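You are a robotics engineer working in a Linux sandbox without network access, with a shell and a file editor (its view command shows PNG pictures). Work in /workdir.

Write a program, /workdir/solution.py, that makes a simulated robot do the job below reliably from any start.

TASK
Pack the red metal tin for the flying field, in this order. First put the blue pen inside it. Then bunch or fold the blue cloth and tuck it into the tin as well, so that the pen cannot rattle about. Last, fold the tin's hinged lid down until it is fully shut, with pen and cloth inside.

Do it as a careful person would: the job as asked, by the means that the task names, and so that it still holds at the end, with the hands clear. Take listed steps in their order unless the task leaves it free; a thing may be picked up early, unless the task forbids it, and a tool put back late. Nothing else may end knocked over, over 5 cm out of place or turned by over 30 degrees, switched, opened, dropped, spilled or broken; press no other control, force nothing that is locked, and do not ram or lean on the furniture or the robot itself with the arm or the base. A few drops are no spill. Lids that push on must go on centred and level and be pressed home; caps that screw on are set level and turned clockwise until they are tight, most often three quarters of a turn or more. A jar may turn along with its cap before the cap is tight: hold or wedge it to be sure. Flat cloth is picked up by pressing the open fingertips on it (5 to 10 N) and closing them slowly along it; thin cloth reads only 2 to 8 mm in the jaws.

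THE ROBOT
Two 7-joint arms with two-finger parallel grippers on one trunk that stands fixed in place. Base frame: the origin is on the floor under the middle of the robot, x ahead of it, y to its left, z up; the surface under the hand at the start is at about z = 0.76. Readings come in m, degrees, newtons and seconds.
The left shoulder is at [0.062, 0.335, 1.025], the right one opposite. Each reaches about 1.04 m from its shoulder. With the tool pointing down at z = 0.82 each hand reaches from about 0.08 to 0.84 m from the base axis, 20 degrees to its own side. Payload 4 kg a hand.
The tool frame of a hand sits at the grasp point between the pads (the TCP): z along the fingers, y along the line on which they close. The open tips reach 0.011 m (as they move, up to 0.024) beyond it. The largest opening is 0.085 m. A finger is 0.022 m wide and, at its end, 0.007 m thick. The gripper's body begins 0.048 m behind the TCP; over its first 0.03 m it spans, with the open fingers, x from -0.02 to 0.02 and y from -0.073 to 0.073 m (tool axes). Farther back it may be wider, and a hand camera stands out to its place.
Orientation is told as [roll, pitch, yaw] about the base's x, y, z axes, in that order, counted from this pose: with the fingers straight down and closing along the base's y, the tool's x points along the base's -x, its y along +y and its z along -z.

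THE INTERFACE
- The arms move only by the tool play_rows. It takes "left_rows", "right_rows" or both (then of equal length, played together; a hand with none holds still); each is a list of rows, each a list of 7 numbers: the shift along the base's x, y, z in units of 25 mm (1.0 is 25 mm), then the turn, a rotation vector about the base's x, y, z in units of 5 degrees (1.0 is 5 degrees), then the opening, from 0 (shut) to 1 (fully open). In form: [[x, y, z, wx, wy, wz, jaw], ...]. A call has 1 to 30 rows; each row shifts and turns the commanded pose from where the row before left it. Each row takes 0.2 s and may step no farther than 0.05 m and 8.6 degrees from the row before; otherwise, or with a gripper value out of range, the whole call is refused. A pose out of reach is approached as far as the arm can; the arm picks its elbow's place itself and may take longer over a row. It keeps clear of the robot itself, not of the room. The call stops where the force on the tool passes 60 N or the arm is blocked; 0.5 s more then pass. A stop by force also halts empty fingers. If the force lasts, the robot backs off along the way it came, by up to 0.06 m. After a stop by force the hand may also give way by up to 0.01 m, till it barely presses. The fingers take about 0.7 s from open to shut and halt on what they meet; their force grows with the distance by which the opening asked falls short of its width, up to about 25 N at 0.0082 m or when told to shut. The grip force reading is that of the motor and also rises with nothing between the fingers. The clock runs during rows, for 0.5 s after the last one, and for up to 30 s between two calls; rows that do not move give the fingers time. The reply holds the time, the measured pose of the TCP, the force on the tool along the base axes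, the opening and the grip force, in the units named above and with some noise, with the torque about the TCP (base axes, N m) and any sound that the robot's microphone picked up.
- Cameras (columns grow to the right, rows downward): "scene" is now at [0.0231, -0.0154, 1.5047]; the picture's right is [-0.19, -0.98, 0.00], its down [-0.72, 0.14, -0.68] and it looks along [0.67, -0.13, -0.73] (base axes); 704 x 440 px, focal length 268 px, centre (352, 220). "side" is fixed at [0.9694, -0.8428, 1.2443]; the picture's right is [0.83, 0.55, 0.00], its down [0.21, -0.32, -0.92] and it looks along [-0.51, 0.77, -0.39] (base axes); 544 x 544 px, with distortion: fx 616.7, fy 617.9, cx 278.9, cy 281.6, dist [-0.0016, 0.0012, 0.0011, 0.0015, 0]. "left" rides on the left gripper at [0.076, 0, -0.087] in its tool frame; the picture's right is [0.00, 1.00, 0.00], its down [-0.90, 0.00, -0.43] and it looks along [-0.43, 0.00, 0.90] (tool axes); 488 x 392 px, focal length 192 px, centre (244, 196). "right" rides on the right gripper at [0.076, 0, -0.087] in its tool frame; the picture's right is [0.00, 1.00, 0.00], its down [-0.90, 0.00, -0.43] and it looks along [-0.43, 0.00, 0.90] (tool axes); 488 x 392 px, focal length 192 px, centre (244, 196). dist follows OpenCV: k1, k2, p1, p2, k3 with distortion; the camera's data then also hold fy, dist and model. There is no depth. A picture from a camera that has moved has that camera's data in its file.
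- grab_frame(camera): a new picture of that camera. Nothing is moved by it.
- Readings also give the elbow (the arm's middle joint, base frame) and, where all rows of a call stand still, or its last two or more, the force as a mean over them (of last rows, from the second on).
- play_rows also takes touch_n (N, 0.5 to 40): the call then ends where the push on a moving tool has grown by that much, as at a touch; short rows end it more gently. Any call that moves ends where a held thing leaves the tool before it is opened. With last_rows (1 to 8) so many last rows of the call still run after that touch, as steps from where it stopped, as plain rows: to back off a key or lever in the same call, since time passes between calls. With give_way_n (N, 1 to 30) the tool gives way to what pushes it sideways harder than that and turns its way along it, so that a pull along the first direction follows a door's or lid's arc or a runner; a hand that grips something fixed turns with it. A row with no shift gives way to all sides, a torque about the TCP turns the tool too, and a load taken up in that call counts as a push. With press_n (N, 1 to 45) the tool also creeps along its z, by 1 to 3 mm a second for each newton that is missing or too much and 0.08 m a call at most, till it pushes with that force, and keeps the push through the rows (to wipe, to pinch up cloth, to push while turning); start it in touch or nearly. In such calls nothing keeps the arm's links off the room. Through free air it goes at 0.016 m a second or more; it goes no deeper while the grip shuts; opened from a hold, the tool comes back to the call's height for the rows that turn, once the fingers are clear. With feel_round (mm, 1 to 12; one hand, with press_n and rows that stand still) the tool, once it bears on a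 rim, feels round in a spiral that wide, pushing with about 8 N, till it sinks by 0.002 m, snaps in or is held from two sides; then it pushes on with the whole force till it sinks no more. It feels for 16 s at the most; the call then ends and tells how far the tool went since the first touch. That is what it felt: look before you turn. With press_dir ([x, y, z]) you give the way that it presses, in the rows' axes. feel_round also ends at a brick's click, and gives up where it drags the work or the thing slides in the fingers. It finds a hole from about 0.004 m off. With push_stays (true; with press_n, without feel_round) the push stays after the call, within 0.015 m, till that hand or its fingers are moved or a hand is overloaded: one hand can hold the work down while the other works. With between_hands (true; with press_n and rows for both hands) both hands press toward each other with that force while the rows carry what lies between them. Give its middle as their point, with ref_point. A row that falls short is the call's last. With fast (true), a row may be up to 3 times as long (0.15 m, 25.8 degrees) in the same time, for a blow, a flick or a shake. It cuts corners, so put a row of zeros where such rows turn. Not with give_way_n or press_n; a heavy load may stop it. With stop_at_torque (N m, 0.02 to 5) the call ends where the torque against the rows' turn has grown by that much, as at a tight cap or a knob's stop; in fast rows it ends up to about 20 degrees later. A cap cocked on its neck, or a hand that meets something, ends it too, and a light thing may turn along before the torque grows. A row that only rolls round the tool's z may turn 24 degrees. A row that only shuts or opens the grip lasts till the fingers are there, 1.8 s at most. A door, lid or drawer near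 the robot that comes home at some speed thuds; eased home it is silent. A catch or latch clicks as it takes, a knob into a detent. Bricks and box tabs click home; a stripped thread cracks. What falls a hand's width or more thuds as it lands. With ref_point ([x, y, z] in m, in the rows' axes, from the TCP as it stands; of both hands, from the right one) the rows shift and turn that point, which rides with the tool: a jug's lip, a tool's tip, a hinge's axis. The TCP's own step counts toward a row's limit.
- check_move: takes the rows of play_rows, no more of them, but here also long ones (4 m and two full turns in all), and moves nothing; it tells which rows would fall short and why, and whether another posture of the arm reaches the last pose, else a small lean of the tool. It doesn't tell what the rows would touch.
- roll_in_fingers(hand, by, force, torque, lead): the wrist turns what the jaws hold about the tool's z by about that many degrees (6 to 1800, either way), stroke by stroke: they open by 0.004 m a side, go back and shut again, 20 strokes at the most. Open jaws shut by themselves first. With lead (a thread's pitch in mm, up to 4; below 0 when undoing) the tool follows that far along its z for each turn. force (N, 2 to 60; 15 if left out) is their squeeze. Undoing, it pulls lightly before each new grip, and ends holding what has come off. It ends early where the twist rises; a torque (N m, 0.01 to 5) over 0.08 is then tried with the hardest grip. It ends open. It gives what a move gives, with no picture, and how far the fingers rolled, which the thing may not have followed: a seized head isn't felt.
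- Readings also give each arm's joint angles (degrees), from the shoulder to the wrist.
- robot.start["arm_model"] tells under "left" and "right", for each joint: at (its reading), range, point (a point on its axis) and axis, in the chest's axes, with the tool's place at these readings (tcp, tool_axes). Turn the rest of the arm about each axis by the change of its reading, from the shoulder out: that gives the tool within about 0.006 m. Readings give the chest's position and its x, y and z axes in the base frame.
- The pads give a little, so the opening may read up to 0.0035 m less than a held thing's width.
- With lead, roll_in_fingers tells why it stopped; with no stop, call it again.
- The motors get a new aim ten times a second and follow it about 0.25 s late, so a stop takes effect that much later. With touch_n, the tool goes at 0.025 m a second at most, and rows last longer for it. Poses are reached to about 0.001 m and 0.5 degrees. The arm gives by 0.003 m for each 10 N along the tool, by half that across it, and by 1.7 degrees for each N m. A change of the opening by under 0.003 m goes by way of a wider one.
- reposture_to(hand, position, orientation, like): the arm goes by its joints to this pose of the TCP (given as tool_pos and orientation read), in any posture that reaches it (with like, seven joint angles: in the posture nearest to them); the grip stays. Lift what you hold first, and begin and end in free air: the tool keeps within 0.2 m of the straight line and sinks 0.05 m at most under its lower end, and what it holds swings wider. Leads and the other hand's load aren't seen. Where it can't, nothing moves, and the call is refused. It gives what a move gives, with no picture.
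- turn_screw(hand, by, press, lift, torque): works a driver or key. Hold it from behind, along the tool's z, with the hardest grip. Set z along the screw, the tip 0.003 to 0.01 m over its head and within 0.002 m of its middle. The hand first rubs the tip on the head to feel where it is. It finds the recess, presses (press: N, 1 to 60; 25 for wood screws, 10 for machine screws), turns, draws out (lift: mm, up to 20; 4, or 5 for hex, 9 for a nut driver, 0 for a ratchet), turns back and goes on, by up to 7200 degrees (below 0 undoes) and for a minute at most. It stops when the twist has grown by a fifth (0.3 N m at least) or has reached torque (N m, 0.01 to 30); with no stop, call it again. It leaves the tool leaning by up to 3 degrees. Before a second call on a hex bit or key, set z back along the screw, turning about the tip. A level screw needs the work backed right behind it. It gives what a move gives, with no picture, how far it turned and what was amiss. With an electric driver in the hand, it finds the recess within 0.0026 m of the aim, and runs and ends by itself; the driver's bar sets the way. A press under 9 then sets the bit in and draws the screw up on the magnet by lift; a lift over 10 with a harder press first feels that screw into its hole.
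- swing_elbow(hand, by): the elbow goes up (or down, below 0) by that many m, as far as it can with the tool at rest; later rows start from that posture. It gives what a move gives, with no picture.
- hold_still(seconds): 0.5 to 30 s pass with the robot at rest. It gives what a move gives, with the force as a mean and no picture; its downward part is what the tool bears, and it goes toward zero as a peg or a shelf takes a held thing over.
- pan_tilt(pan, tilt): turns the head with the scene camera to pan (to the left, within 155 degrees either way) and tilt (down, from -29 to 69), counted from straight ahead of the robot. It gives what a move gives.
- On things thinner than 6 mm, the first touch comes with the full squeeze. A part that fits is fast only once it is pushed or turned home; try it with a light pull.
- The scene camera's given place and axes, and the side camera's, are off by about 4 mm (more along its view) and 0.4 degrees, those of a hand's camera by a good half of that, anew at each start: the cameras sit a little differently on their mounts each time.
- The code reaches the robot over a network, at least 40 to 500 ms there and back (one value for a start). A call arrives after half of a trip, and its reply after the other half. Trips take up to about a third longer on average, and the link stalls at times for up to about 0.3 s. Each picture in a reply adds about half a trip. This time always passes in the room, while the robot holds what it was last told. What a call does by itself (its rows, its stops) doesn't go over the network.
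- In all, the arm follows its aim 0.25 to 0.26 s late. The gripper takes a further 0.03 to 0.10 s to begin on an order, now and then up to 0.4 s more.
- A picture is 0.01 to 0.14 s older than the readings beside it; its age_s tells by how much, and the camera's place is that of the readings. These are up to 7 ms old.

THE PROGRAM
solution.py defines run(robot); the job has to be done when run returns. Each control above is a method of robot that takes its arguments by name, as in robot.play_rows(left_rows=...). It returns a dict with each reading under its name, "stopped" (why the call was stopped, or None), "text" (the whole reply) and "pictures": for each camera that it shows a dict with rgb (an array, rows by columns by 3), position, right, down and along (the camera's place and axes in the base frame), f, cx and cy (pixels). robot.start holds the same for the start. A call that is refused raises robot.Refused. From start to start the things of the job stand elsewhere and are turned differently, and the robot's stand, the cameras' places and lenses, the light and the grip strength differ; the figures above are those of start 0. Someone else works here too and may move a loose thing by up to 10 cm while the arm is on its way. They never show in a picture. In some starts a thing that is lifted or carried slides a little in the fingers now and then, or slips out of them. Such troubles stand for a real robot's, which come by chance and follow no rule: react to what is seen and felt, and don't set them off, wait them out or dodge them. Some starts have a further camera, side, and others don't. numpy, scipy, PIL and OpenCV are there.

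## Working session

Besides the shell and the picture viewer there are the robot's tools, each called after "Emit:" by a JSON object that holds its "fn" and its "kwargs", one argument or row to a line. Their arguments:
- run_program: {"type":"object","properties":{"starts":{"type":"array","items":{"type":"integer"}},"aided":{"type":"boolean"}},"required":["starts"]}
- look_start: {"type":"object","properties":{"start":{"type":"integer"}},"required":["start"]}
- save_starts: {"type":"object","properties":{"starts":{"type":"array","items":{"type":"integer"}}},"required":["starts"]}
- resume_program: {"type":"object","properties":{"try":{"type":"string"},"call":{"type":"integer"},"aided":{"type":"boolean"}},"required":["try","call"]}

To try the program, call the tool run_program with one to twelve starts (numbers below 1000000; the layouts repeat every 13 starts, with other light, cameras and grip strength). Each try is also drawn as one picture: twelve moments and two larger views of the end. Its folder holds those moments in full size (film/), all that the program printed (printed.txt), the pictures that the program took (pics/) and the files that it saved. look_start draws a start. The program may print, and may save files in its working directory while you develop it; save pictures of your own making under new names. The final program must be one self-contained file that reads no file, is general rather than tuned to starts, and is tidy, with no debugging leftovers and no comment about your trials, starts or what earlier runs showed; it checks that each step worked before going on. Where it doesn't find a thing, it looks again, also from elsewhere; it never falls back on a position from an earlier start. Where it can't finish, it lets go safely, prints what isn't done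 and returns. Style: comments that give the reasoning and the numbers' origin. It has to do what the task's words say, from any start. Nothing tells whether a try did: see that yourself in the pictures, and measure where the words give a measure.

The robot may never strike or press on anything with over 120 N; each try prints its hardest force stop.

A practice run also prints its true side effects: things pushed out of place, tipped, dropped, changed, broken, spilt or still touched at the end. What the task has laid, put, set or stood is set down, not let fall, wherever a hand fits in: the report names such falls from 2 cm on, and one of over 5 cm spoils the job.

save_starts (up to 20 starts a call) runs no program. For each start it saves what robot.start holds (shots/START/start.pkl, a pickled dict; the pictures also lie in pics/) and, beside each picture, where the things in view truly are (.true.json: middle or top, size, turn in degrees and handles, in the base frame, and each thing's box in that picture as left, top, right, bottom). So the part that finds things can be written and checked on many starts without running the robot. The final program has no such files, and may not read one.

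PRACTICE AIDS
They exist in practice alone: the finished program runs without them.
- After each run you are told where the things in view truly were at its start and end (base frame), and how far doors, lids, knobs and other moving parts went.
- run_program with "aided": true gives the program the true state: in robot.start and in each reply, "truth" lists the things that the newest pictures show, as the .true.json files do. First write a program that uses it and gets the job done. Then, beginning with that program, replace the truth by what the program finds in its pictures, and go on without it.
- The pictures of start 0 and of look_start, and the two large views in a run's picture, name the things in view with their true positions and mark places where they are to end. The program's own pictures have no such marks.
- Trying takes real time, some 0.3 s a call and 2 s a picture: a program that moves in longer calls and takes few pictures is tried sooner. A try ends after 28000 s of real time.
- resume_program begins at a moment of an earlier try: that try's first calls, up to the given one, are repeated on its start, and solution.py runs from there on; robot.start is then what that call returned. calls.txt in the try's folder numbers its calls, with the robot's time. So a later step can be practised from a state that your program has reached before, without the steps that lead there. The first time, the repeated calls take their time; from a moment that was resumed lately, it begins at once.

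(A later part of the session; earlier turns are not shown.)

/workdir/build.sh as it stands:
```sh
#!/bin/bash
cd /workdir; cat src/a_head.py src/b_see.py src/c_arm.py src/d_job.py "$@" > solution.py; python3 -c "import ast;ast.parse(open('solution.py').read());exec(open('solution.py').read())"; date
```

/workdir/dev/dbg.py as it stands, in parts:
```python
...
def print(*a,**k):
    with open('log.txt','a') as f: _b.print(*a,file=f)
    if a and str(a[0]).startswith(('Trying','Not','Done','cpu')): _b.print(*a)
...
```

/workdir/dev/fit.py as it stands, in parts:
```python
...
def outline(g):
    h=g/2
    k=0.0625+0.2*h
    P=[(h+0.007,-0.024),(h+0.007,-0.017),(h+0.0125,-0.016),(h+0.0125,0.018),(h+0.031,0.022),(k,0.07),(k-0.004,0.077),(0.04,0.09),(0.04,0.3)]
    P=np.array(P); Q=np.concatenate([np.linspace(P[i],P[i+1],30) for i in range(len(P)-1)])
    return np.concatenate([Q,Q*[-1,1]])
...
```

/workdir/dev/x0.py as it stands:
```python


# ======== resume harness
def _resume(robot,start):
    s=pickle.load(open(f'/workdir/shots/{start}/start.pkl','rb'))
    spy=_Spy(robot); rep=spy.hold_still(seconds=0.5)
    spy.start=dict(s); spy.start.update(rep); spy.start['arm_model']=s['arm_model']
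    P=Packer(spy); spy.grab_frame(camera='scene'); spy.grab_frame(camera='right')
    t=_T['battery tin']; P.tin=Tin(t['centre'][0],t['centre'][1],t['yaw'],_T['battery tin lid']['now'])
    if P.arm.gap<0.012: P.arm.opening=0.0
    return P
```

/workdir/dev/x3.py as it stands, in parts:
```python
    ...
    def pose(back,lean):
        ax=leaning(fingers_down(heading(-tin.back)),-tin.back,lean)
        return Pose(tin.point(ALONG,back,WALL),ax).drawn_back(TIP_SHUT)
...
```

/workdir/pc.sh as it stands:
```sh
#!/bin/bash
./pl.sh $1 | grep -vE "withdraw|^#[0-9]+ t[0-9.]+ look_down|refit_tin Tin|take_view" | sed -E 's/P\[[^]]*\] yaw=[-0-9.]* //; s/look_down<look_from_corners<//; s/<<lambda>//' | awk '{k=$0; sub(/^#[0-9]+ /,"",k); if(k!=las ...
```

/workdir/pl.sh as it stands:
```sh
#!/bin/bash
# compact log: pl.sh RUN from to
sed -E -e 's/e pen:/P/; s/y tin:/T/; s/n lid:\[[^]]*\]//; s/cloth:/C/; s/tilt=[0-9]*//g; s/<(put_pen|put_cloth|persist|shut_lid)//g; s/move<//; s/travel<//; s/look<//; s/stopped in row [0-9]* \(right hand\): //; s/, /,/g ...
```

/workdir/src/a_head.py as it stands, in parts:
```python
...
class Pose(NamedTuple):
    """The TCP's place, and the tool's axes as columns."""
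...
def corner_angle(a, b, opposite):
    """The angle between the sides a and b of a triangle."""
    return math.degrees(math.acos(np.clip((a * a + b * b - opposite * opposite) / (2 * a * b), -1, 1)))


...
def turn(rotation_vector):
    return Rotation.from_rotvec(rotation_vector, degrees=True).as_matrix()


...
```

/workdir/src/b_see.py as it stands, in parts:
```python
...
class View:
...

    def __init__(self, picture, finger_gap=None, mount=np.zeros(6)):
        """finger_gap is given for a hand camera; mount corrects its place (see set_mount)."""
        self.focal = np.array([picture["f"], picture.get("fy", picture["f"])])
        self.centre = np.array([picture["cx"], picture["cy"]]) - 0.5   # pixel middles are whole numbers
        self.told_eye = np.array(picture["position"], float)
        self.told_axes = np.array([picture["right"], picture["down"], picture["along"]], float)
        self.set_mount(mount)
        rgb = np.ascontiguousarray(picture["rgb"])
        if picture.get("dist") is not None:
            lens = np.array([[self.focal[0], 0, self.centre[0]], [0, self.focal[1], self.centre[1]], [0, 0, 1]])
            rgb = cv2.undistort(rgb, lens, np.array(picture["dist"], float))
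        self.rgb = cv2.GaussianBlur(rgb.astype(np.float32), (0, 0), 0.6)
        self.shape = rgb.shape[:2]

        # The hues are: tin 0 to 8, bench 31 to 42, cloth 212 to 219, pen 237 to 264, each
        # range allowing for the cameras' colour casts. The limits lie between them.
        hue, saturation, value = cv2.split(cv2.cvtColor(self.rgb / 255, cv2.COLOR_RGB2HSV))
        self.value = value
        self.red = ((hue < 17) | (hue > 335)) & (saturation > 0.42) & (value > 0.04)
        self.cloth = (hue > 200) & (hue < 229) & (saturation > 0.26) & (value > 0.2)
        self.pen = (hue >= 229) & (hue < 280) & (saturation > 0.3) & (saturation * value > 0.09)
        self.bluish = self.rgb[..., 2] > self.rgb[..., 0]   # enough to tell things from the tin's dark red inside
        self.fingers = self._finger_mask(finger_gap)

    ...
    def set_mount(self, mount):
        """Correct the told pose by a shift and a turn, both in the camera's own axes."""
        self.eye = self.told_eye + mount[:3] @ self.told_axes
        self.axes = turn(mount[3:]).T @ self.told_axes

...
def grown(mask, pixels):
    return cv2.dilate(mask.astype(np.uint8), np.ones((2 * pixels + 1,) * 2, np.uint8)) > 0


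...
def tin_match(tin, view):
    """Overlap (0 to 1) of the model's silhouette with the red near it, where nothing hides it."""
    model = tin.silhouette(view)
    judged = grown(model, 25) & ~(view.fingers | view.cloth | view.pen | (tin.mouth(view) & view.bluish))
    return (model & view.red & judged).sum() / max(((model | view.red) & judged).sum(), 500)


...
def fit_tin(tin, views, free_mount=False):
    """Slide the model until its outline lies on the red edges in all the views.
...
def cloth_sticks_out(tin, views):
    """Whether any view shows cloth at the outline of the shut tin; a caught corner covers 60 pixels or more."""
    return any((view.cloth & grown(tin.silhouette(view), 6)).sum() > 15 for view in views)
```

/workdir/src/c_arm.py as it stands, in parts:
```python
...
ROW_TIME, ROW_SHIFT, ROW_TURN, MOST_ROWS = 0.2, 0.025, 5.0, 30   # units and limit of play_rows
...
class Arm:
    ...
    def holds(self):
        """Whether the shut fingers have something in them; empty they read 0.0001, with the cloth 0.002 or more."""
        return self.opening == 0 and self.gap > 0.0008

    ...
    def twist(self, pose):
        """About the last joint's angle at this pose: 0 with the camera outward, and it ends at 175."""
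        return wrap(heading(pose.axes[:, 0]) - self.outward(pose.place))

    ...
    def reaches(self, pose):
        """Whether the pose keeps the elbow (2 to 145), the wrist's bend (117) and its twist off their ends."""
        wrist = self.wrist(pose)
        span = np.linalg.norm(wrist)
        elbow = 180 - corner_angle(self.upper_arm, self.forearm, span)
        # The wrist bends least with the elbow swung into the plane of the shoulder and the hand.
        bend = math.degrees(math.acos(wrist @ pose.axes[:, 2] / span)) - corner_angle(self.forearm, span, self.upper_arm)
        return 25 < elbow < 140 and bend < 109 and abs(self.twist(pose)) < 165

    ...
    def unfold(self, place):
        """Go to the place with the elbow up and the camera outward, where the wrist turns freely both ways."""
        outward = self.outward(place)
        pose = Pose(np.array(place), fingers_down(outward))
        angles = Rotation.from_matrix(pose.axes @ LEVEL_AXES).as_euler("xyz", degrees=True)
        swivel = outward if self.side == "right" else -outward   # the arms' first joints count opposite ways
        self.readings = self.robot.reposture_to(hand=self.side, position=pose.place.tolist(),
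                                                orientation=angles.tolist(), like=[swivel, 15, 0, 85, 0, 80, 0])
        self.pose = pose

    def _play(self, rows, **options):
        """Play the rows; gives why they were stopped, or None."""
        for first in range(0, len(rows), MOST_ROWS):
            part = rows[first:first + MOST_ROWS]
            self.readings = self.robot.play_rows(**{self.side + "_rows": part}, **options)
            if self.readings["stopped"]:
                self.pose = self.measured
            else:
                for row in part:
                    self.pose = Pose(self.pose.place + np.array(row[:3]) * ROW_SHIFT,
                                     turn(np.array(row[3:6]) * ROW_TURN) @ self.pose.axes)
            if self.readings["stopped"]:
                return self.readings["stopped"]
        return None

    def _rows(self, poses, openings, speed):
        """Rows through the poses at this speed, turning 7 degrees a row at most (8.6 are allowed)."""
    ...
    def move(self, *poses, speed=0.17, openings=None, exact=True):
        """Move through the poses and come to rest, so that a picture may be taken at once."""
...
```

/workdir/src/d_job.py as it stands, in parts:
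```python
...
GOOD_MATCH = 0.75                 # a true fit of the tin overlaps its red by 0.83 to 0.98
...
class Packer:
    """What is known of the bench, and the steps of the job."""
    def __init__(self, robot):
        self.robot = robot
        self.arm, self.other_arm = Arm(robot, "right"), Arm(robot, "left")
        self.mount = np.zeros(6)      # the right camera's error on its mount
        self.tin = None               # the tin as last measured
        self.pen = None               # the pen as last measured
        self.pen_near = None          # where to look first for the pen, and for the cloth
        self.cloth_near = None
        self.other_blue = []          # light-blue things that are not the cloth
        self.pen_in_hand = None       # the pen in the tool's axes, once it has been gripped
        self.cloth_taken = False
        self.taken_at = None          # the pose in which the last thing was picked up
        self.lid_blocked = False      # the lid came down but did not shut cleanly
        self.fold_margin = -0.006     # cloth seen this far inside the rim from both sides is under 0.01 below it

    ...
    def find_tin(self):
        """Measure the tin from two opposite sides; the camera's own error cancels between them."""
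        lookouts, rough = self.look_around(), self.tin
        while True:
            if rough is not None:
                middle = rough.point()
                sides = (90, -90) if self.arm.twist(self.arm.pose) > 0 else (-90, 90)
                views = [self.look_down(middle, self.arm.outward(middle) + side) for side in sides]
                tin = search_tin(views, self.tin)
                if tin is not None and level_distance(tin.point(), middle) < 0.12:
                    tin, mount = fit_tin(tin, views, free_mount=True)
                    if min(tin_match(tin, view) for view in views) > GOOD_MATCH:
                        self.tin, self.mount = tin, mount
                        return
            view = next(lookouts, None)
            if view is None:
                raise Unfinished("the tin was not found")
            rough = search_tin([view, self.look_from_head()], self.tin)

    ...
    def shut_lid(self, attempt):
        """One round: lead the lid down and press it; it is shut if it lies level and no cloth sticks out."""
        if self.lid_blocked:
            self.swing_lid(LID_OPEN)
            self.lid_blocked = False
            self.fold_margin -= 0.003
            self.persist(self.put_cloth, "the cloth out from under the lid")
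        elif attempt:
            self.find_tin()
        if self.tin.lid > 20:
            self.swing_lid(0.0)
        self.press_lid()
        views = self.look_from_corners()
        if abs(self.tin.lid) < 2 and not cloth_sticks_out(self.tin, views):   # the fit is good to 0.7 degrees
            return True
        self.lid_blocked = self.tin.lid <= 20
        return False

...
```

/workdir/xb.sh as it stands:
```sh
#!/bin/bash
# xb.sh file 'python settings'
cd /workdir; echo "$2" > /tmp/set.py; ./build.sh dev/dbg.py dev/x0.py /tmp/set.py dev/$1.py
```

```bash
cd /workdir && ./pl.sh 034_start16 | grep -vE "withdraw|^#[0-9]+ t[0-9.]+ look_down" | sed -E 's/P\[[^]]*\] yaw=[-0-9.]* //; s/look_down<take_views<watch_tin<look_from_corners/corners/' | cut -c1-170 | sed -n 6,70p
```

```text
 => find_tin Tin(0.3744,0.0340,210.5,101.8)[ 0.0041 0.0039 -0.0004 0.0656 -0.0989 -0.0474]
#8 t84.1 travel r [0.3674,-0.0524,1.0744] [0,0,-173] F [0.4,-0.7,0.4] g 0.0 24 
#10 corners T[0.373,0.035,0.793] yaw=-150.0 now=102.0 C42,68,145 -45,87,161 -40,67,160 90,31,100 134,94,139 top190
#12 corners T[0.373,0.035,0.793] yaw=-150.0 now=102.0 C42,68,145 -45,87,161 -40,67,160 90,31,100 134,94,139 top190
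 => refit_tin Tin(0.3742,0.0346,210.6,102.6) match 0.90 0.93
 => on_rim (-0.006,) {} None
 => on_rim () {'margin': 0.003} None
 => on_lid 0.029093750000000005
#13 t94.8 gather_cloth<pick_cloth_from_lid r [0.3617,-0.064,0.9621] [0,13,-60] F [0.7,0.5,-0.2] g 0.0497 0 
#14 t97.2 feel<gather_cloth<pick_cloth_from_lid r [0.3598,-0.0602,0.9433] [0,13,-60] F [-1.0,-1.2,0.6] g 0.0497 0 TOUCH 
#15 t107.5 gather<gather_cloth<pick_cloth_from_lid r [0.3612,-0.0597,0.9457] [0,13,-59] F [0.5,-1.5,6.3] g 0.0032 32 
#16 t109.5 gather_cloth<pick_cloth_from_lid r [0.3665,-0.0696,0.9916] [0,13,-59] F [-0.1,0.4,-1.2] g 0.0032 30 
#17 t114.2 take_view<watch_tin<hover_over_tin r [0.3586,0.0607,0.9861] [12,0,-149] F [-0.4,-0.1,0.4] g 0.0032 31 
#18 take_view<watch_tin<hover_over_tin T[0.374,0.035,0.793] yaw=-150.0 now=102.0 C1,-24,158 -59,-32,109 27,-62,155 64,-21,142 24,22,125 top209
 => refit_tin Tin(0.3760,0.0335,211.0,101.3) match 0.94
#19 t116.3 set_into_tin r [0.365,0.0505,0.9071] [12,0,-149] F [-0.5,0.6,0.5] g 0.0032 31 
#20 set_into_tin T[0.374,0.035,0.793] yaw=-150.0 now=102.0 C1,-11,79 -58,-17,29 26,-49,76 64,-8,63 24,34,47 top130
 => refit_tin Tin(0.3754,0.0336,211.5,104.5) match 0.96
#21 t120.5 feel<set_into_tin r [0.3723,0.0361,0.8289] [12,0,-149] F [0.2,-0.4,0.6] g 0.0032 31 
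#22 t123.3 feel<set_into_tin r [0.3803,0.025,0.8002] [12,0,-149] F [-0.6,2.2,2.2] g 0.0032 31 
#23 t124.5 set_opening<set_into_tin r [0.3795,0.0242,0.7998] [12,0,-149] F [-2.2,1.3,0.9] g 0.0172 0 
#26 corners T[0.374,0.034,0.793] yaw=-150.0 now=102.0 C-7,11,12 -61,28,23 -80,-20,14 72,-25,3 56,41,8 top35
#28 corners T[0.374,0.034,0.793] yaw=-150.0 now=102.0 C-7,11,12 -61,28,23 -80,-20,14 72,-25,3 56,41,8 top35
 => refit_tin Tin(0.3749,0.0344,210.5,102.6) match 0.86 0.92
 => on_rim (-0.006,) {} None
 => on_rim () {'margin': 0.003} None
 => on_lid None
 => share 0.41
 => pens []
 => pen_shows_in_tin False
#29 t139.3 swing_lid r [0.4166,-0.0382,1.0108] [-5,0,-150] F [-0.1,-0.1,-0.8] g 0.0317 0 
#30 swing_lid T[0.374,0.034,0.793] yaw=-150.0 now=102.0 C-7,11,12 -61,28,23 -80,-20,14 72,-25,3 56,41,8 top35
 => refit_tin Tin(0.3757,0.0312,209.9,100.2) match 0.80
#31 t143.1 feel<swing_lid r [0.4135,-0.0303,0.944] [-5,0,-150] F [0.8,0.5,-0.9] g 0.0317 0 
#32 t149.7 swing_lid r [0.3485,0.0789,0.8685] [30,0,-150] F [-0.9,1.0,-0.5] g 0.0359 1 
#33 t150.9 swing_lid r [0.3487,0.0798,0.8573] [31,0,-149] F [0.1,1.1,-1.6] g 0.0403 0 
#34 t156.3 swing_lid r [0.3487,0.0809,0.8413] [35,0,-149] F [0.1,-0.7,0.2] g 0.0446 0 thud
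#35 t157.5 set_opening<swing_lid r [0.3487,0.0809,0.8413] [35,0,-149] F [0.4,0.0,-0.2] g 0.0646 0 
#36 t159.5 swing_lid r [0.3305,0.1102,0.8913] [35,0,-149] F [0.7,-0.1,0.6] g 0.0646 0 
#38 t163.9 press_lid r [0.3653,0.0532,0.8832] [0,0,-149] F [0.6,-0.1,-0.2] g 0.0001 24 
#39 t167.0 feel<press_lid r [0.3657,0.0526,0.8534] [0,0,-149] F [-0.8,-0.1,1.4] g 0.0001 21 TOUCH 
#42 corners T[0.375,0.033,0.793] yaw=-150.0 now=-0.0 C-7,11,12 -60,28,23 -80,-20,14 73,-24,3 57,42,8 top35
#44 corners T[0.375,0.033,0.793] yaw=-150.0 now=-0.0 C-7,11,12 -60,28,23 -80,-20,14 73,-24,3 57,42,8 top35
 => refit_tin Tin(0.3745,0.0329,210.7,2.9) match 0.97 0.95
#45 t181.9 swing_lid r [0.3266,0.1146,0.8995] [34,0,-150] F [-0.1,-0.6,0.7] g 0.0517 0 
#46 swing_lid T[0.375,0.033,0.793] yaw=-150.0 now=-0.0 C-7,11,12 -60,28,23 -80,-20,14 73,-24,3 57,42,8 top35
 => refit_tin Tin(0.3764,0.0336,210.5,2.6) match 0.86
#47 t185.7 feel<swing_lid r [0.3455,0.081,0.8422] [34,0,-150] F [-0.3,-0.2,0.5] g 0.0517 0 
#48 t192.2 swing_lid r [0.4005,-0.0111,0.9474] [1,0,-150] F [-0.3,0.2,-0.5] g 0.02 0 
#49 t193.5 swing_lid r [0.4058,-0.0212,0.9473] [-1,0,-150] F [0.0,-0.1,0.4] g 0.02 0 
#50 t198.5 swing_lid r [0.4138,-0.0353,0.9438] [-5,0,-150] F [0.0,-0.3,-0.2] g 0.02 0 
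#51 t199.7 set_opening<swing_lid r [0.4139,-0.0353,0.9438] [-5,0,-150] F [-0.2,-0.6,-0.1] g 0.0403 0 
#52 t201.7 swing_lid r [0.4168,-0.0389,1.0043] [-5,0,-150] F [0.1,-1.1,0.0] g 0.0403 0 
#54 corners T[0.376,0.031,0.793] yaw=-150.0 now=99.7 C-7,11,12 -60,28,23 -79,-20,14 72,-25,3 56,41,8 top35
#56 corners T[0.376,0.031,0.793] yaw=-150.0 now=99.7 C-7,11,12 -60,28,23 -79,-20,14 72,-25,3 56,41,8 top35
 => refit_tin Tin(0.3764,0.0312,210.9,100.0) match 0.84 0.92
 => on_rim (-0.009000000000000001,) {} None
 => on_rim () {'margin': 0.003} None
 => on_lid None
 => share 0.42
 => pens [Pen(mid [ 0.3477 -0.0288 0.7675],28.3,0.50)]
 => pen_shows_in_tin True
 => pens [Pen(mid [0.4563 0.0475 0.7675],110.6,0.26)]
 => pen_shows_in_tin False
#57 t213.7 swing_lid r [0.413,-0.0336,1.0132] [-4,0,-150] F [0.6,0.3,-0.3] g 0.0322 0 
```

```bash
cd /workdir && python3 - <<'EOF'
import re,glob,os
for d in sorted(glob.glob('runs/0*_start*')):
    if not os.path.exists(d+'/log.txt'): continue
    L=open(d+'/log.txt').read().split('\n'); row=[]
    for i,l in enumerate(L):
        m=re.search(r'feel<(press_lid|shut_lid)\S* r \[[^,]*, [^,]*, ([0-9.]+)\] (\[[^]]*\]) F (\[[^]]*\])',l)
        if m:
            now=fit=None
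            for k in L[i+1:i+12]:
                a=re.search(r'now=([-0-9.]+)',k); b=re.search(r'refit_tin Tin\([^,]*,[^,]*,[^,]*,([-0-9.]+)\)',k)
                if a: now=a.group(1)
                if b: fit=b.group(1); break
            row.append(f"z{(float(m.group(2))-0.853)*1000:+.1f}/F{eval(m.group(4))[2]}/true{now}/fit{fit}")
    if row: print(os.path.basename(d),*row[:4])
EOF
```

```text
009_start10 z+0.5/F1.0/true-0.0/fitNone
009_start11 z+0.6/F0.3/true-0.0/fitNone
009_start2 z+0.4/F0.6/true-0.0/fitNone
009_start3 z+0.5/F1.6/true-0.0/fitNone
010_start2 z+0.5/F0.6/true-0.0/fitNone
015_start3 z+0.4/F1.2/true-0.0/fit0.6
016_start0 z+0.5/F-0.4/true-0.0/fit0.9
016_start4 z+0.5/F-0.7/true-0.0/fit1.5
016_start6 z+0.3/F0.0/true-0.0/fit0.4
016_start7 z+0.5/F-0.2/true0.0/fit-0.2
016_start8 z+0.9/F1.8/true3.4/fit4.0 z+1.1/F3.1/true2.2/fit2.5 z+1.1/F1.9/true1.7/fit2.1 z+1.1/F1.8/true2.6/fit3.1
023_start2 z+0.5/F-0.4/true-0.0/fit1.2
023_start5 z+0.7/F-0.1/true-0.0/fit1.5
023_start7 z+0.5/F0.2/true-0.0/fit-0.1
023_start8 z+0.4/F1.5/true-0.0/fit0.5
029_start8 z+0.3/F0.3/true-0.0/fit0.6
030_start3 z+0.2/F0.1/true-0.0/fit0.4
031_start3 z+1.4/F0.7/true0.9/fit1.3
032_start3 z+1.3/F2.5/true0.8/fit1.2 z+0.3/F1.0/true-0.0/fit2.0
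033_start15 z+0.6/F0.3/true-0.0/fit0.6
033_start17 z+0.4/F1.4/true-0.0/fit1.5
033_start19 z+0.2/F0.4/true-0.0/fit0.2
033_start22 z+0.4/F0.4/true-0.0/fit1.1
033_start23 z+0.4/F1.0/true-0.0/fit0.7
034_start16 z+0.4/F1.4/true-0.0/fit2.9 z+0.3/F1.2/true-0.0/fit3.3 z+0.4/F0.4/true-0.0/fit3.2 z+0.5/F1.1/true-0.0/fit3.0
```

```bash
cd /workdir && python3 - <<'EOF'
p='src/b_see.py'; s=open(p).read()
s=s.replace('''        self.bluish = self.rgb''','''        self.pen &= ~(grown(self.red, 2) & grown(self.cloth, 2))   # red and light blue blur into the pen's hue
        self.bluish = self.rgb''')
s=s.replace("finger_gap=None, mount=np.zeros(6)):","finger_gap=None, mount=None):")
s=s.replace("        self.set_mount(mount)\n        rgb","        self.set_mount(np.zeros(6) if mount is None else mount)\n        rgb")
open(p,'w').write(s)
p='src/d_job.py'; s=open(p).read()
s=s.replace("self.mount = np.zeros(6)      # the right camera's error on its mount","self.mount = None             # the right camera's error on its mount, once it is measured")
s=s.replace('''        """Measure the tin from two opposite sides; the camera's own error cancels between them."""''','''        """Measure the tin from two opposite sides; the camera's own error cancels between them.

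        That error is solved for the first time, while nothing covers the tin's outline.
        """''')
s=s.replace('''tin, mount = fit_tin(tin, views, free_mount=True)
                    if min(tin_match(tin, view) for view in views) > GOOD_MATCH:
                        self.tin, self.mount = tin, mount
''','''tin, mount = fit_tin(tin, views, free_mount=True) if self.mount is None else (tin, self.mount)
                    if min(tin_match(tin, view) for view in views) > GOOD_MATCH:
                        self.tin, self.mount = tin, mount
''')
s=s.replace("if abs(self.tin.lid) < 2 and not cloth_sticks_out(self.tin, views):   # the fit is good to 0.7 degrees","if abs(self.tin.lid) < 3 and not cloth_sticks_out(self.tin, views):   # from above, the fit is good to 2 degrees")
open(p,'w').write(s)
EOF
./xb.sh x6 'WHAT="cloth";DROPS=1;RANGE=(0.7,0.86);LID=True'; python3 dev/penlen.py | tail -8
```

```text
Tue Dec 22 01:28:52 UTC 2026
025_start19 91/10 92/10 92/10 92/10
025_start22 90/8 90/9 90/10 94/10
025_start24 92/9 91/9 92/9 92/10
026_start13 90/9 91/9 90/10 91/10
027_start13 91/9 90/9 92/10 90/10 92/9 91/10
027_start14 90/9 90/8 87/8 89/8
027_start15 91/10 91/10 91/9 55/4 90/9
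027_start20 91/9 90/9 90/10 87/8 86/8
```

Emit:
{"fn": "run_program", "kwargs": {
  "starts": [28,29,35,36],
  "aided": true
}}

```text
start 28: the program ran to its end; ended at 179 s after 62 calls; force stops 0; side effects: none; picture: runs/035_start28/film.png
truly, at the start (base frame, m): blue pen middle [0.808, -0.251, 0.765], turned -163.0 degrees; battery tin middle [0.452, 0.035, 0.793], turned 163.0 degrees; lint-free cloth middle [0.402, -0.327, 0.761]; battery tin lid middle [0.434, -0.024, 0.878], turned to 102.0 degrees (shut 0.0, open 102.0); third propeller nut middle [0.578, -0.455, 0.869], turned -90.0 degrees; third motor middle [0.578, -0.455, 0.834], turned to 0.0 degrees (shut 0.0, open 360.0); usb supply plug middle [0.63, -0.14, 0.783], turned -90.0 degrees; bench scale tare button middle [0.566, 0.216, 0.779], slid to -0.0 (shut 0.0, open 0.002); servo tester mains cord middle [0.644, 0.149, 0.77]; servo tester mains plug middle [0.685, 0.11, 0.785], turned -90.0 degrees; red battery lead middle [0.74, -0.43, 0.809]; black battery lead middle [0.734, -0.431, 0.803]; yellow note pad middle [0.741, -0.296, 0.763], turned 73.0 degrees; yellow battery power plug middle [0.717, -0.491, 0.825], turned -6.0 degrees; drone power socket middle [0.715, -0.512, 0.828], turned -6.0 degrees; bench scale middle [0.645, 0.265, 0.769], turned -90.0 degrees
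truly, at the end (base frame, m): blue pen middle [0.808, -0.251, 0.765], turned -163.0 degrees; battery tin middle [0.45, 0.032, 0.793], turned 163.0 degrees; lint-free cloth middle [0.435, 0.037, 0.78]; battery tin lid middle [0.452, 0.037, 0.828], turned to -0.0 degrees (shut 0.0, open 102.0); bench scale tare button middle [0.566, 0.216, 0.779], slid to -0.0 (shut 0.0, open 0.002)
truly, parts that move: battery tin lid turns from 0 (shut) to 102 (open) degrees: 102 at the start, -0 to 102 on the way, -0 at the end; third motor turns from 0 (shut) to 360 (open) degrees: 0 at the start, 0 to 0 on the way, 0 at the end; bench scale tare button slides from 0 (shut) to 2 (open) mm: -0 at the start, -0 to -0 on the way, -0 at the end; servo tester knob turns from 0 (shut) to 180 (open) degrees: 90 at the start, 90 to 90 on the way, 90 at the end; servo tester switch turns from -22 (shut) to 22 (open) degrees: -22 at the start, -22 to -22 on the way, -22 at the end; notebook cover turns from 0 (shut) to 180 (open) degrees: -0 at the start, -0 to -0 on the way, -0 at the end; top drawer unit drawer slides from 0 (shut) to 455 (open) mm: 0 at the start, 0 to 0 on the way, 0 at the end
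dropped at 0.71 [ 0.443 -0.051  1.075]
Trying again: dropped.
Done: the pen and the cloth are in the tin, and its lid is shut.
cpu 4.980648555

start 29: the program ran to its end; ended at 143 s after 51 calls; force stops 0; side effects: none; picture: runs/035_start29/film.png
truly, at the start (base frame, m): blue pen middle [0.808, -0.351, 0.765], turned -163.0 degrees; battery tin middle [0.373, 0.035, 0.793], turned -150.0 degrees; lint-free cloth middle [0.402, -0.427, 0.761]; battery tin lid middle [0.404, -0.019, 0.878], turned to 102.0 degrees (shut 0.0, open 102.0); bench scale tare button middle [0.566, 0.116, 0.779], slid to -0.0 (shut 0.0, open 0.002); usb supply plug middle [0.63, -0.24, 0.783], turned -90.0 degrees; third propeller nut middle [0.578, -0.555, 0.869], turned -90.0 degrees; servo tester mains cord middle [0.644, 0.049, 0.77]; third motor middle [0.578, -0.555, 0.834], turned to 0.0 degrees (shut 0.0, open 360.0); servo tester mains plug middle [0.685, 0.01, 0.785], turned -90.0 degrees; bench scale middle [0.645, 0.165, 0.769], turned -90.0 degrees; cell checker middle [0.675, -0.125, 0.77], turned -78.0 degrees; servo tester switch middle [0.775, 0.065, 0.791], turned to -22.0 degrees (shut -22.0, open 22.0); yellow note pad middle [0.741, -0.396, 0.763], turned 73.0 degrees
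truly, at the end (base frame, m): blue pen middle [0.808, -0.351, 0.765], turned -163.0 degrees; battery tin middle [0.374, 0.034, 0.793], turned -151.0 degrees; lint-free cloth middle [0.34, 0.033, 0.773]; battery tin lid middle [0.371, 0.038, 0.828], turned to -0.0 degrees (shut 0.0, open 102.0)
truly, parts that move: battery tin lid turns from 0 (shut) to 102 (open) degrees: 102 at the start, -0 to 102 on the way, -0 at the end; bench scale tare button slides from 0 (shut) to 2 (open) mm: -0 at the start, -0 to -0 on the way, -0 at the end; third motor turns from 0 (shut) to 360 (open) degrees: 0 at the start, 0 to 0 on the way, 0 at the end; servo tester switch turns from -22 (shut) to 22 (open) degrees: -22 at the start, -22 to -22 on the way, -22 at the end; servo tester knob turns from 0 (shut) to 180 (open) degrees: 90 at the start, 90 to 90 on the way, 90 at the end; top drawer unit drawer slides from 0 (shut) to 455 (open) mm: 0 at the start, 0 to 0 on the way, 0 at the end
dropped at 0.82 [ 0.367 -0.03   1.075]
Trying again: dropped.
Done: the pen and the cloth are in the tin, and its lid is shut.
cpu 5.929955436

start 35: the program ran to its end; ended at 259 s after 91 calls; force stops 0; side effects: none; picture: runs/035_start35/film.png
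truly, at the start (base frame, m): blue pen middle [0.808, -0.301, 0.765], turned -163.0 degrees; battery tin middle [0.386, 0.027, 0.793], turned -177.0 degrees; lint-free cloth middle [0.402, -0.377, 0.761]; battery tin lid middle [0.39, -0.035, 0.878], turned to 102.0 degrees (shut 0.0, open 102.0); third propeller nut middle [0.578, -0.505, 0.869], turned -90.0 degrees; bench scale tare button middle [0.566, 0.166, 0.779], slid to -0.0 (shut 0.0, open 0.002); third motor middle [0.578, -0.505, 0.834], turned to 0.0 degrees (shut 0.0, open 360.0); usb supply plug middle [0.63, -0.19, 0.783], turned -90.0 degrees; servo tester mains cord middle [0.644, 0.099, 0.77]; servo tester mains plug middle [0.685, 0.06, 0.785], turned -90.0 degrees; bench scale middle [0.645, 0.215, 0.769], turned -90.0 degrees; cell checker middle [0.675, -0.075, 0.77], turned -78.0 degrees; yellow note pad middle [0.741, -0.346, 0.763], turned 73.0 degrees; red battery lead middle [0.74, -0.48, 0.809]; black battery lead middle [0.734, -0.481, 0.803]; servo tester knob middle [0.78, 0.072, 0.786], turned to 90.0 degrees (shut 0.0, open 180.0)
truly, at the end (base frame, m): blue pen middle [0.808, -0.301, 0.765], turned -163.0 degrees; battery tin middle [0.386, 0.026, 0.793], turned -177.0 degrees; lint-free cloth middle [0.356, 0.023, 0.778]; battery tin lid middle [0.386, 0.031, 0.828], turned to -0.0 degrees (shut 0.0, open 102.0)
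truly, parts that move: battery tin lid turns from 0 (shut) to 102 (open) degrees: 102 at the start, -0 to 102 on the way, -0 at the end; bench scale tare button slides from 0 (shut) to 2 (open) mm: -0 at the start, -0 to -0 on the way, -0 at the end; third motor turns from 0 (shut) to 360 (open) degrees: 0 at the start, 0 to 0 on the way, 0 at the end; servo tester knob turns from 0 (shut) to 180 (open) degrees: 90 at the start, 90 to 90 on the way, 90 at the end; notebook cover turns from 0 (shut) to 180 (open) degrees: -0 at the start, -0 to -0 on the way, -0 at the end; servo tester switch turns from -22 (shut) to 22 (open) degrees: -22 at the start, -22 to -22 on the way, -22 at the end; top drawer unit drawer slides from 0 (shut) to 455 (open) mm: 0 at the start, 0 to 0 on the way, 0 at the end
dropped at 0.77 [ 0.389 -0.046  1.075]
Trying again: dropped.
Done: the pen and the cloth are in the tin, and its lid is shut.
cpu 5.974052977

start 36: the program ran to its end; ended at 168 s after 58 calls; force stops 0; side effects: none; picture: runs/035_start36/film.png
truly, at the start (base frame, m): blue pen middle [0.808, -0.251, 0.765], turned -163.0 degrees; battery tin middle [0.464, 0.083, 0.793], turned -144.0 degrees; lint-free cloth middle [0.402, -0.327, 0.761]; battery tin lid middle [0.5, 0.033, 0.878], turned to 102.0 degrees (shut 0.0, open 102.0); third propeller nut middle [0.578, -0.455, 0.869], turned -90.0 degrees; third motor middle [0.578, -0.455, 0.834], turned to 0.0 degrees (shut 0.0, open 360.0); bench scale tare button middle [0.566, 0.216, 0.779], slid to -0.0 (shut 0.0, open 0.002)
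truly, at the end (base frame, m): blue pen middle [0.808, -0.251, 0.765], turned -163.0 degrees; battery tin middle [0.465, 0.082, 0.793], turned -144.0 degrees; lint-free cloth middle [0.484, 0.084, 0.775]; battery tin lid middle [0.462, 0.086, 0.828], turned to -0.0 degrees (shut 0.0, open 102.0); usb supply plug middle [0.63, -0.14, 0.783], turned -90.0 degrees; bench scale tare button middle [0.566, 0.216, 0.779], slid to -0.0 (shut 0.0, open 0.002); cell checker middle [0.675, -0.025, 0.77], turned -78.0 degrees; servo tester mains plug middle [0.685, 0.11, 0.785], turned -90.0 degrees
truly, parts that move: battery tin lid turns from 0 (shut) to 102 (open) degrees: 102 at the start, -0 to 102 on the way, -0 at the end; third motor turns from 0 (shut) to 360 (open) degrees: 0 at the start, 0 to 0 on the way, 0 at the end; bench scale tare button slides from 0 (shut) to 2 (open) mm: -0 at the start, -0 to -0 on the way, -0 at the end; servo tester switch turns from -22 (shut) to 22 (open) degrees: -22 at the start, -22 to -22 on the way, -22 at the end; servo tester knob turns from 0 (shut) to 180 (open) degrees: 90 at the start, 90 to 90 on the way, 90 at the end; top drawer unit drawer slides from 0 (shut) to 455 (open) mm: 0 at the start, 0 to 0 on the way, 0 at the end; notebook cover turns from 0 (shut) to 180 (open) degrees: -0 at the start, -0 to -0 on the way, -0 at the end
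dropped at 0.84 [0.441 0.037 1.075]
Trying again: dropped.
Done: the pen and the cloth are in the tin, and its lid is shut.
cpu 4.883299321999999
```

```bash
cd /workdir; for s in 28 29 35 36; do echo "== $s"; grep -E "gather<|wipe<|on_lid [-0-9]|set_opening<set_into|thud" runs/035_start$s/log.txt | sed -E 's/ r \[.* g / g /; s/\[[-0-9, ]*\]//' | cut -c1-110; grep -oE "cloth:.*" runs/035_start$s/log.txt | tail -1; done; ./pc.sh 035_start35 | awk '/dropped/{f=1} f' | grep -E "on_rim|share|top[0-9]" | cut -c1-150 | head -40
```

```text
== 28
#15 t54.6 gather<gather_cloth<pick_cloth<put_cloth<persist g 0.0078 19   
#31 t101.1 gather<gather_cloth<pick_cloth<put_cloth<persist g 0.0083 9   
#40 t121.9 set_opening<set_into_tin<put_cloth<persist g 0.0177 0   
cloth:16,0,20 -24,-35,12 66,-36,6 54,26,13 -24,40,35 top64
== 29
#15 t52.9 gather<gather_cloth<pick_cloth<put_cloth<persist g 0.0088 18   
#29 t87.2 wipe<tuck_cloth<put_cloth<persist g 0.0 19   
#40 t119.0 move<swing_lid<shut_lid<persist g 0.0438 0   thud
cloth:30,-16,13 -67,6,9 -54,-24,19 94,-30,27 94,23,30 top33
== 35
#15 t60.1 gather<gather_cloth<pick_cloth<put_cloth<persist g 0.008 16   
   => on_lid -8.287241943159666e-17
#27 t95.7 gather<gather_cloth<pick_cloth_from_lid<put_cloth<persist g 0.0051 4   
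#35 t113.5 set_opening<set_into_tin<put_cloth<persist g 0.0181 0   
#43 t139.6 gather<gather_cloth<pick_cloth_from_rim<put_cloth<persist g 0.0024 6   
#52 t158.8 set_opening<set_into_tin<put_cloth<persist g 0.0177 0   
#60 t184.6 gather<gather_cloth<pick_cloth_from_rim<put_cloth<persist g 0.004 6   
#69 t203.9 set_opening<set_into_tin<put_cloth<persist g 0.018 0   
cloth:30,1,18 -25,18,3 16,-42,19 77,-14,4 62,41,4 top54
== 36
#15 t56.8 gather<gather_cloth<pick_cloth<put_cloth<persist g 0.0035 5   
#27 t94.3 gather<gather_cloth<pick_cloth_from_rim<put_cloth<persist g 0.0065 9   
#36 t113.1 set_opening<set_into_tin<put_cloth<persist g 0.0173 0   
cloth:-17,10,15 -61,34,12 -51,-28,12 -8,-42,7 33,38,5 top51
 => on_rim (-0.006,) {} None
 => on_rim () {'margin': 0.003} None
#32 set_into_tin T[0.386,0.027,0.793] yaw=-177.0 now=102.0 C-8,-32,75 -76,-21,31 -52,-65,49 60,-39,70 44,-6,61 top132
 => on_rim (-0.006,) {} [-0.023 -0.04 ]
 => on_rim () {'margin': 0.003} [-0.028 -0.049]
 => share 0.38
#49 set_into_tin T[0.386,0.027,0.793] yaw=-177.0 now=102.0 C20,-24,82 -29,-23,107 32,-68,65 80,-38,43 -11,46,82 top132
 => on_rim (-0.006,) {} [ 0.038 -0.04 ]
 => on_rim () {'margin': 0.003} [ 0.035 -0.049]
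 => share 0.38
#66 set_into_tin T[0.386,0.027,0.793] yaw=-177.0 now=102.0 C30,-11,67 -21,-14,113 20,-54,84 76,15,8 45,32,3 top138
 => on_rim (-0.00125,) {} None
 => on_rim () {'margin': 0.003} None
 => share 0.24
#76 swing_lid T[0.386,0.027,0.793] yaw=-177.0 now=102.0 C29,1,18 -25,18,3 16,-43,19 76,-14,4 61,41,4 top54
```

```bash
cd /workdir && cp -r src old/src_035 && ./build.sh && awk 'length>120{print FILENAME": "FNR": "length}' solution.py; wc -l solution.py; python3 -m pyflakes solution.py 2>&1 | head; python3 - <<'EOF'
import re,ast
s=open('/workdir/solution.py').read()
t=ast.parse(s)
names=set()
for n in ast.walk(t):
    if isinstance(n,(ast.FunctionDef,ast.ClassDef)): names.add(n.name)
    if isinstance(n,ast.Name) and isinstance(n.ctx,ast.Store): names.add(n.id)
    if isinstance(n,ast.Attribute) and isinstance(n.ctx,ast.Store): names.add(n.attr)
    if isinstance(n,ast.alias): names.add((n.asname or n.name))
print([n for n in names if len(re.findall(r'\b'+re.escape(n)+r'\b',s))<2])
EOF
sed -n '/^# -* the job/,$p' solution.py | sed -n 1,60p
```

```text
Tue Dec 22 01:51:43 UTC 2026
solution.py: 601: 121
1290 solution.py
python3.13: No module named pyflakes
[]
# ---------------------------------------------------------------- the job

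ATTEMPTS = 8
GOOD_MATCH = 0.75                 # a true fit of the tin overlaps its red by 0.83 to 0.98

# The shut gripper is 0.07 wide just above its pads and 0.13 at its knuckles, wider than
# the tin's mouth (0.087) and in the way of the lid. Fitting its outline into the tin's
# gives the deepest pose: leaning 12 degrees to the front, with the TCP 0.010 behind the
# middle and 0.041 above the bench, which leaves the tips 0.014 above the tin's floor.
TIN_LEAN, DEEP_BACK, DEEP_UP = 12.0, 0.010, 0.041
RELEASE_GAP = 0.018               # frees the pen or the cloth, and still fits through the mouth
PEN_GAP = 0.026                   # 0.008 to spare on each side of the pen, and slim among clutter
PINCH_GAP = 0.05                  # both tips land on an end wall (0.092), or on the tin's floor

# The lid is led by its tab, which lies loosely between the pads: the back pad tips it over,
# and the front pad then bears it, so that one has little play. The fingers reach TAB_INSET
# past the tab's end (it stands out 0.018). To get under the tab of the level lid they lean
# LID_LEAN to the front; at more than LID_SLANT to the lid the tab would slide off the pad.
TAB_INSET, TAB_THICKNESS, FRONT_PLAY, BACK_PLAY = 0.015, 0.004, 0.002, 0.012
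LID_LEAN, LID_SLANT = 35.0, 70.0

# Places to look from, as (x, y, height above the bench, lean toward the shoulder, camera's
# side counted from straight ahead). The first two cover the near and the far half of the
# bench; the others see it from elsewhere.
LOOKOUTS = ((0.38, -0.20, 0.36, 0, 0), (0.58, -0.28, 0.30, 15, 0), (0.40, 0.05, 0.33, 0, 0),
            (0.38, -0.50, 0.33, 0, 0), (0.56, -0.50, 0.30, 15, 0), (0.52, -0.05, 0.30, 20, 20),
            (0.48, -0.35, 0.36, 0, 90), (0.48, -0.10, 0.36, 0, -60))

# Stands for a close look at the pen, as (farther out, to the left, lean). From the first two,
# standing back and leaning, the camera sees to the far side of the bench.
PEN_STANDS = ((-0.08, 0.05, 15), (-0.08, -0.05, 15), (0.0, 0.06, 0), (0.0, -0.06, 0), (0.06, 0.0, 0))


class Packer:
    """What is known of the bench, and the steps of the job."""

    def __init__(self, robot):
        self.robot = robot
        self.arm, self.other_arm = Arm(robot, "right"), Arm(robot, "left")
        self.mount = None             # the right camera's error on its mount, once it is measured
        self.tin = None               # the tin as last measured
        self.pen = None               # the pen as last measured
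        self.pen_near = None          # where to look first for the pen, and for the cloth
        self.cloth_near = None
        self.other_blue = []          # light-blue things that are not the cloth
        self.pen_in_hand = None       # the pen in the tool's axes, once it has been gripped
        self.cloth_taken = False
        self.taken_at = None          # the pose in which the last thing was picked up
        self.lid_blocked = False      # the lid came down but did not shut cleanly
        self.fold_margin = -0.006     # cloth seen this far inside the rim from both sides is under 0.01 below it

    def persist(self, step, goal):
        """Repeat a step until it reports that its goal is reached."""
        for attempt in range(ATTEMPTS):
            try:
                if step(attempt):
                    return
            except Setback as setback:
                print(f"Trying again: {setback}.")
        raise Unfinished(f"{ATTEMPTS} attempts did not get {goal}")
```

```bash
cd /workdir && python3 - <<'EOF'
p='src/c_arm.py'; s=open(p).read()
old=s[s.index("        self.readings = self.robot.reposture_to("):s.index("    def _play(")]
new='''        try:
            self.readings = self.robot.reposture_to(hand=self.side, position=pose.place.tolist(),
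                                                    orientation=angles.tolist(), like=[swivel, 15, 0, 85, 0, 80, 0])
            self.pose = pose
        except self.robot.Refused:    # then it goes there in the posture that it has
            self.move(Pose(pose.place, self.pose.axes), exact=False)

'''
s=s.replace(old,new)
old=s[s.index('''            if self.readings["stopped"]:
                self.pose = self.measured'''):s.index("        return None\n\n    def _rows")]
new='''            if self.readings["stopped"]:
                self.pose = self.measured
                return self.readings["stopped"]
            for row in part:
                self.pose = Pose(self.pose.place + np.array(row[:3]) * ROW_SHIFT,
                                 turn(np.array(row[3:6]) * ROW_TURN) @ self.pose.axes)
'''
s=s.replace(old,new)
s=s.replace('''        bend = math.degrees(math.acos(wrist @ pose.axes[:, 2] / span)) - corner_angle(self.forearm, span, self.upper_arm)
''','''        slant = math.degrees(math.acos(np.clip(wrist @ pose.axes[:, 2] / span, -1, 1)))
        bend = slant - corner_angle(self.forearm, span, self.upper_arm)
''')
s=s.replace('''"""About the last joint's angle at this pose: 0 with the camera outward, and it ends at 175."""''','''"""Roughly the last joint's angle at this pose: it is 0 with the camera outward, and ends at 175."""''')
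s=s.replace('''"""Whether the pose keeps the elbow (2 to 145), the wrist's bend (117) and its twist off their ends."""''','''"""Whether the pose keeps the joints off their ends: elbow 2 and 145, wrist's bend 117, its twist 175."""''')
open(p,'w').write(s)
EOF
cat > dev/x8.py <<'EOF'
# corrupt the beliefs once before each step, as if the things had been moved
_done=set()
def _once(k):
    if k in _done: return False
    _done.add(k); _b.print('corrupt',k); print('corrupt',k); return True
def _mv(s,dx,dy,dyaw): s.tin=s.tin._replace(x=s.tin.x+dx,y=s.tin.y+dy,yaw=s.tin.yaw+dyaw)
_pp=Packer.pick_pen
def _a(s,slide):
    if _once('pen'): s.pen=s.pen._replace(barrel=s.pen.barrel+np.array([-0.07,0.06,0])); s.pen_near=s.pen.barrel
    return _pp(s,slide)
Packer.pick_pen=_a
_hv=Packer.hover_over_tin
def _h(s,d):
    if s.arm.holds() and not s.cloth_taken and _once('tin1'): _mv(s,0.07,-0.06,25)
    if s.arm.holds() and s.cloth_taken and _once('tin2'): _mv(s,-0.03,0.09,-20)
    return _hv(s,d)
Packer.hover_over_tin=_h
_fc=Packer.find_cloth
def _c(s):
    c=_fc(s)
    if _once('cloth'): c=c._replace(middle=c.middle+np.array([0.02,-0.09,0])); s.cloth_near=c.middle
    return c
Packer.find_cloth=_c
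_sw=Packer.swing_lid
def _s(s,g):
    if _once('tin3'): _mv(s,0.02,0.015,0)
    return _sw(s,g)
Packer.swing_lid=_s
_pl=Packer.press_lid
def _p(s):
    _pl(s)
    if _once('tin4'): _mv(s,0.05,-0.08,15)
Packer.press_lid=_p
EOF
./xb.sh x8 ''
```

```text
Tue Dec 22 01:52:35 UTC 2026
```

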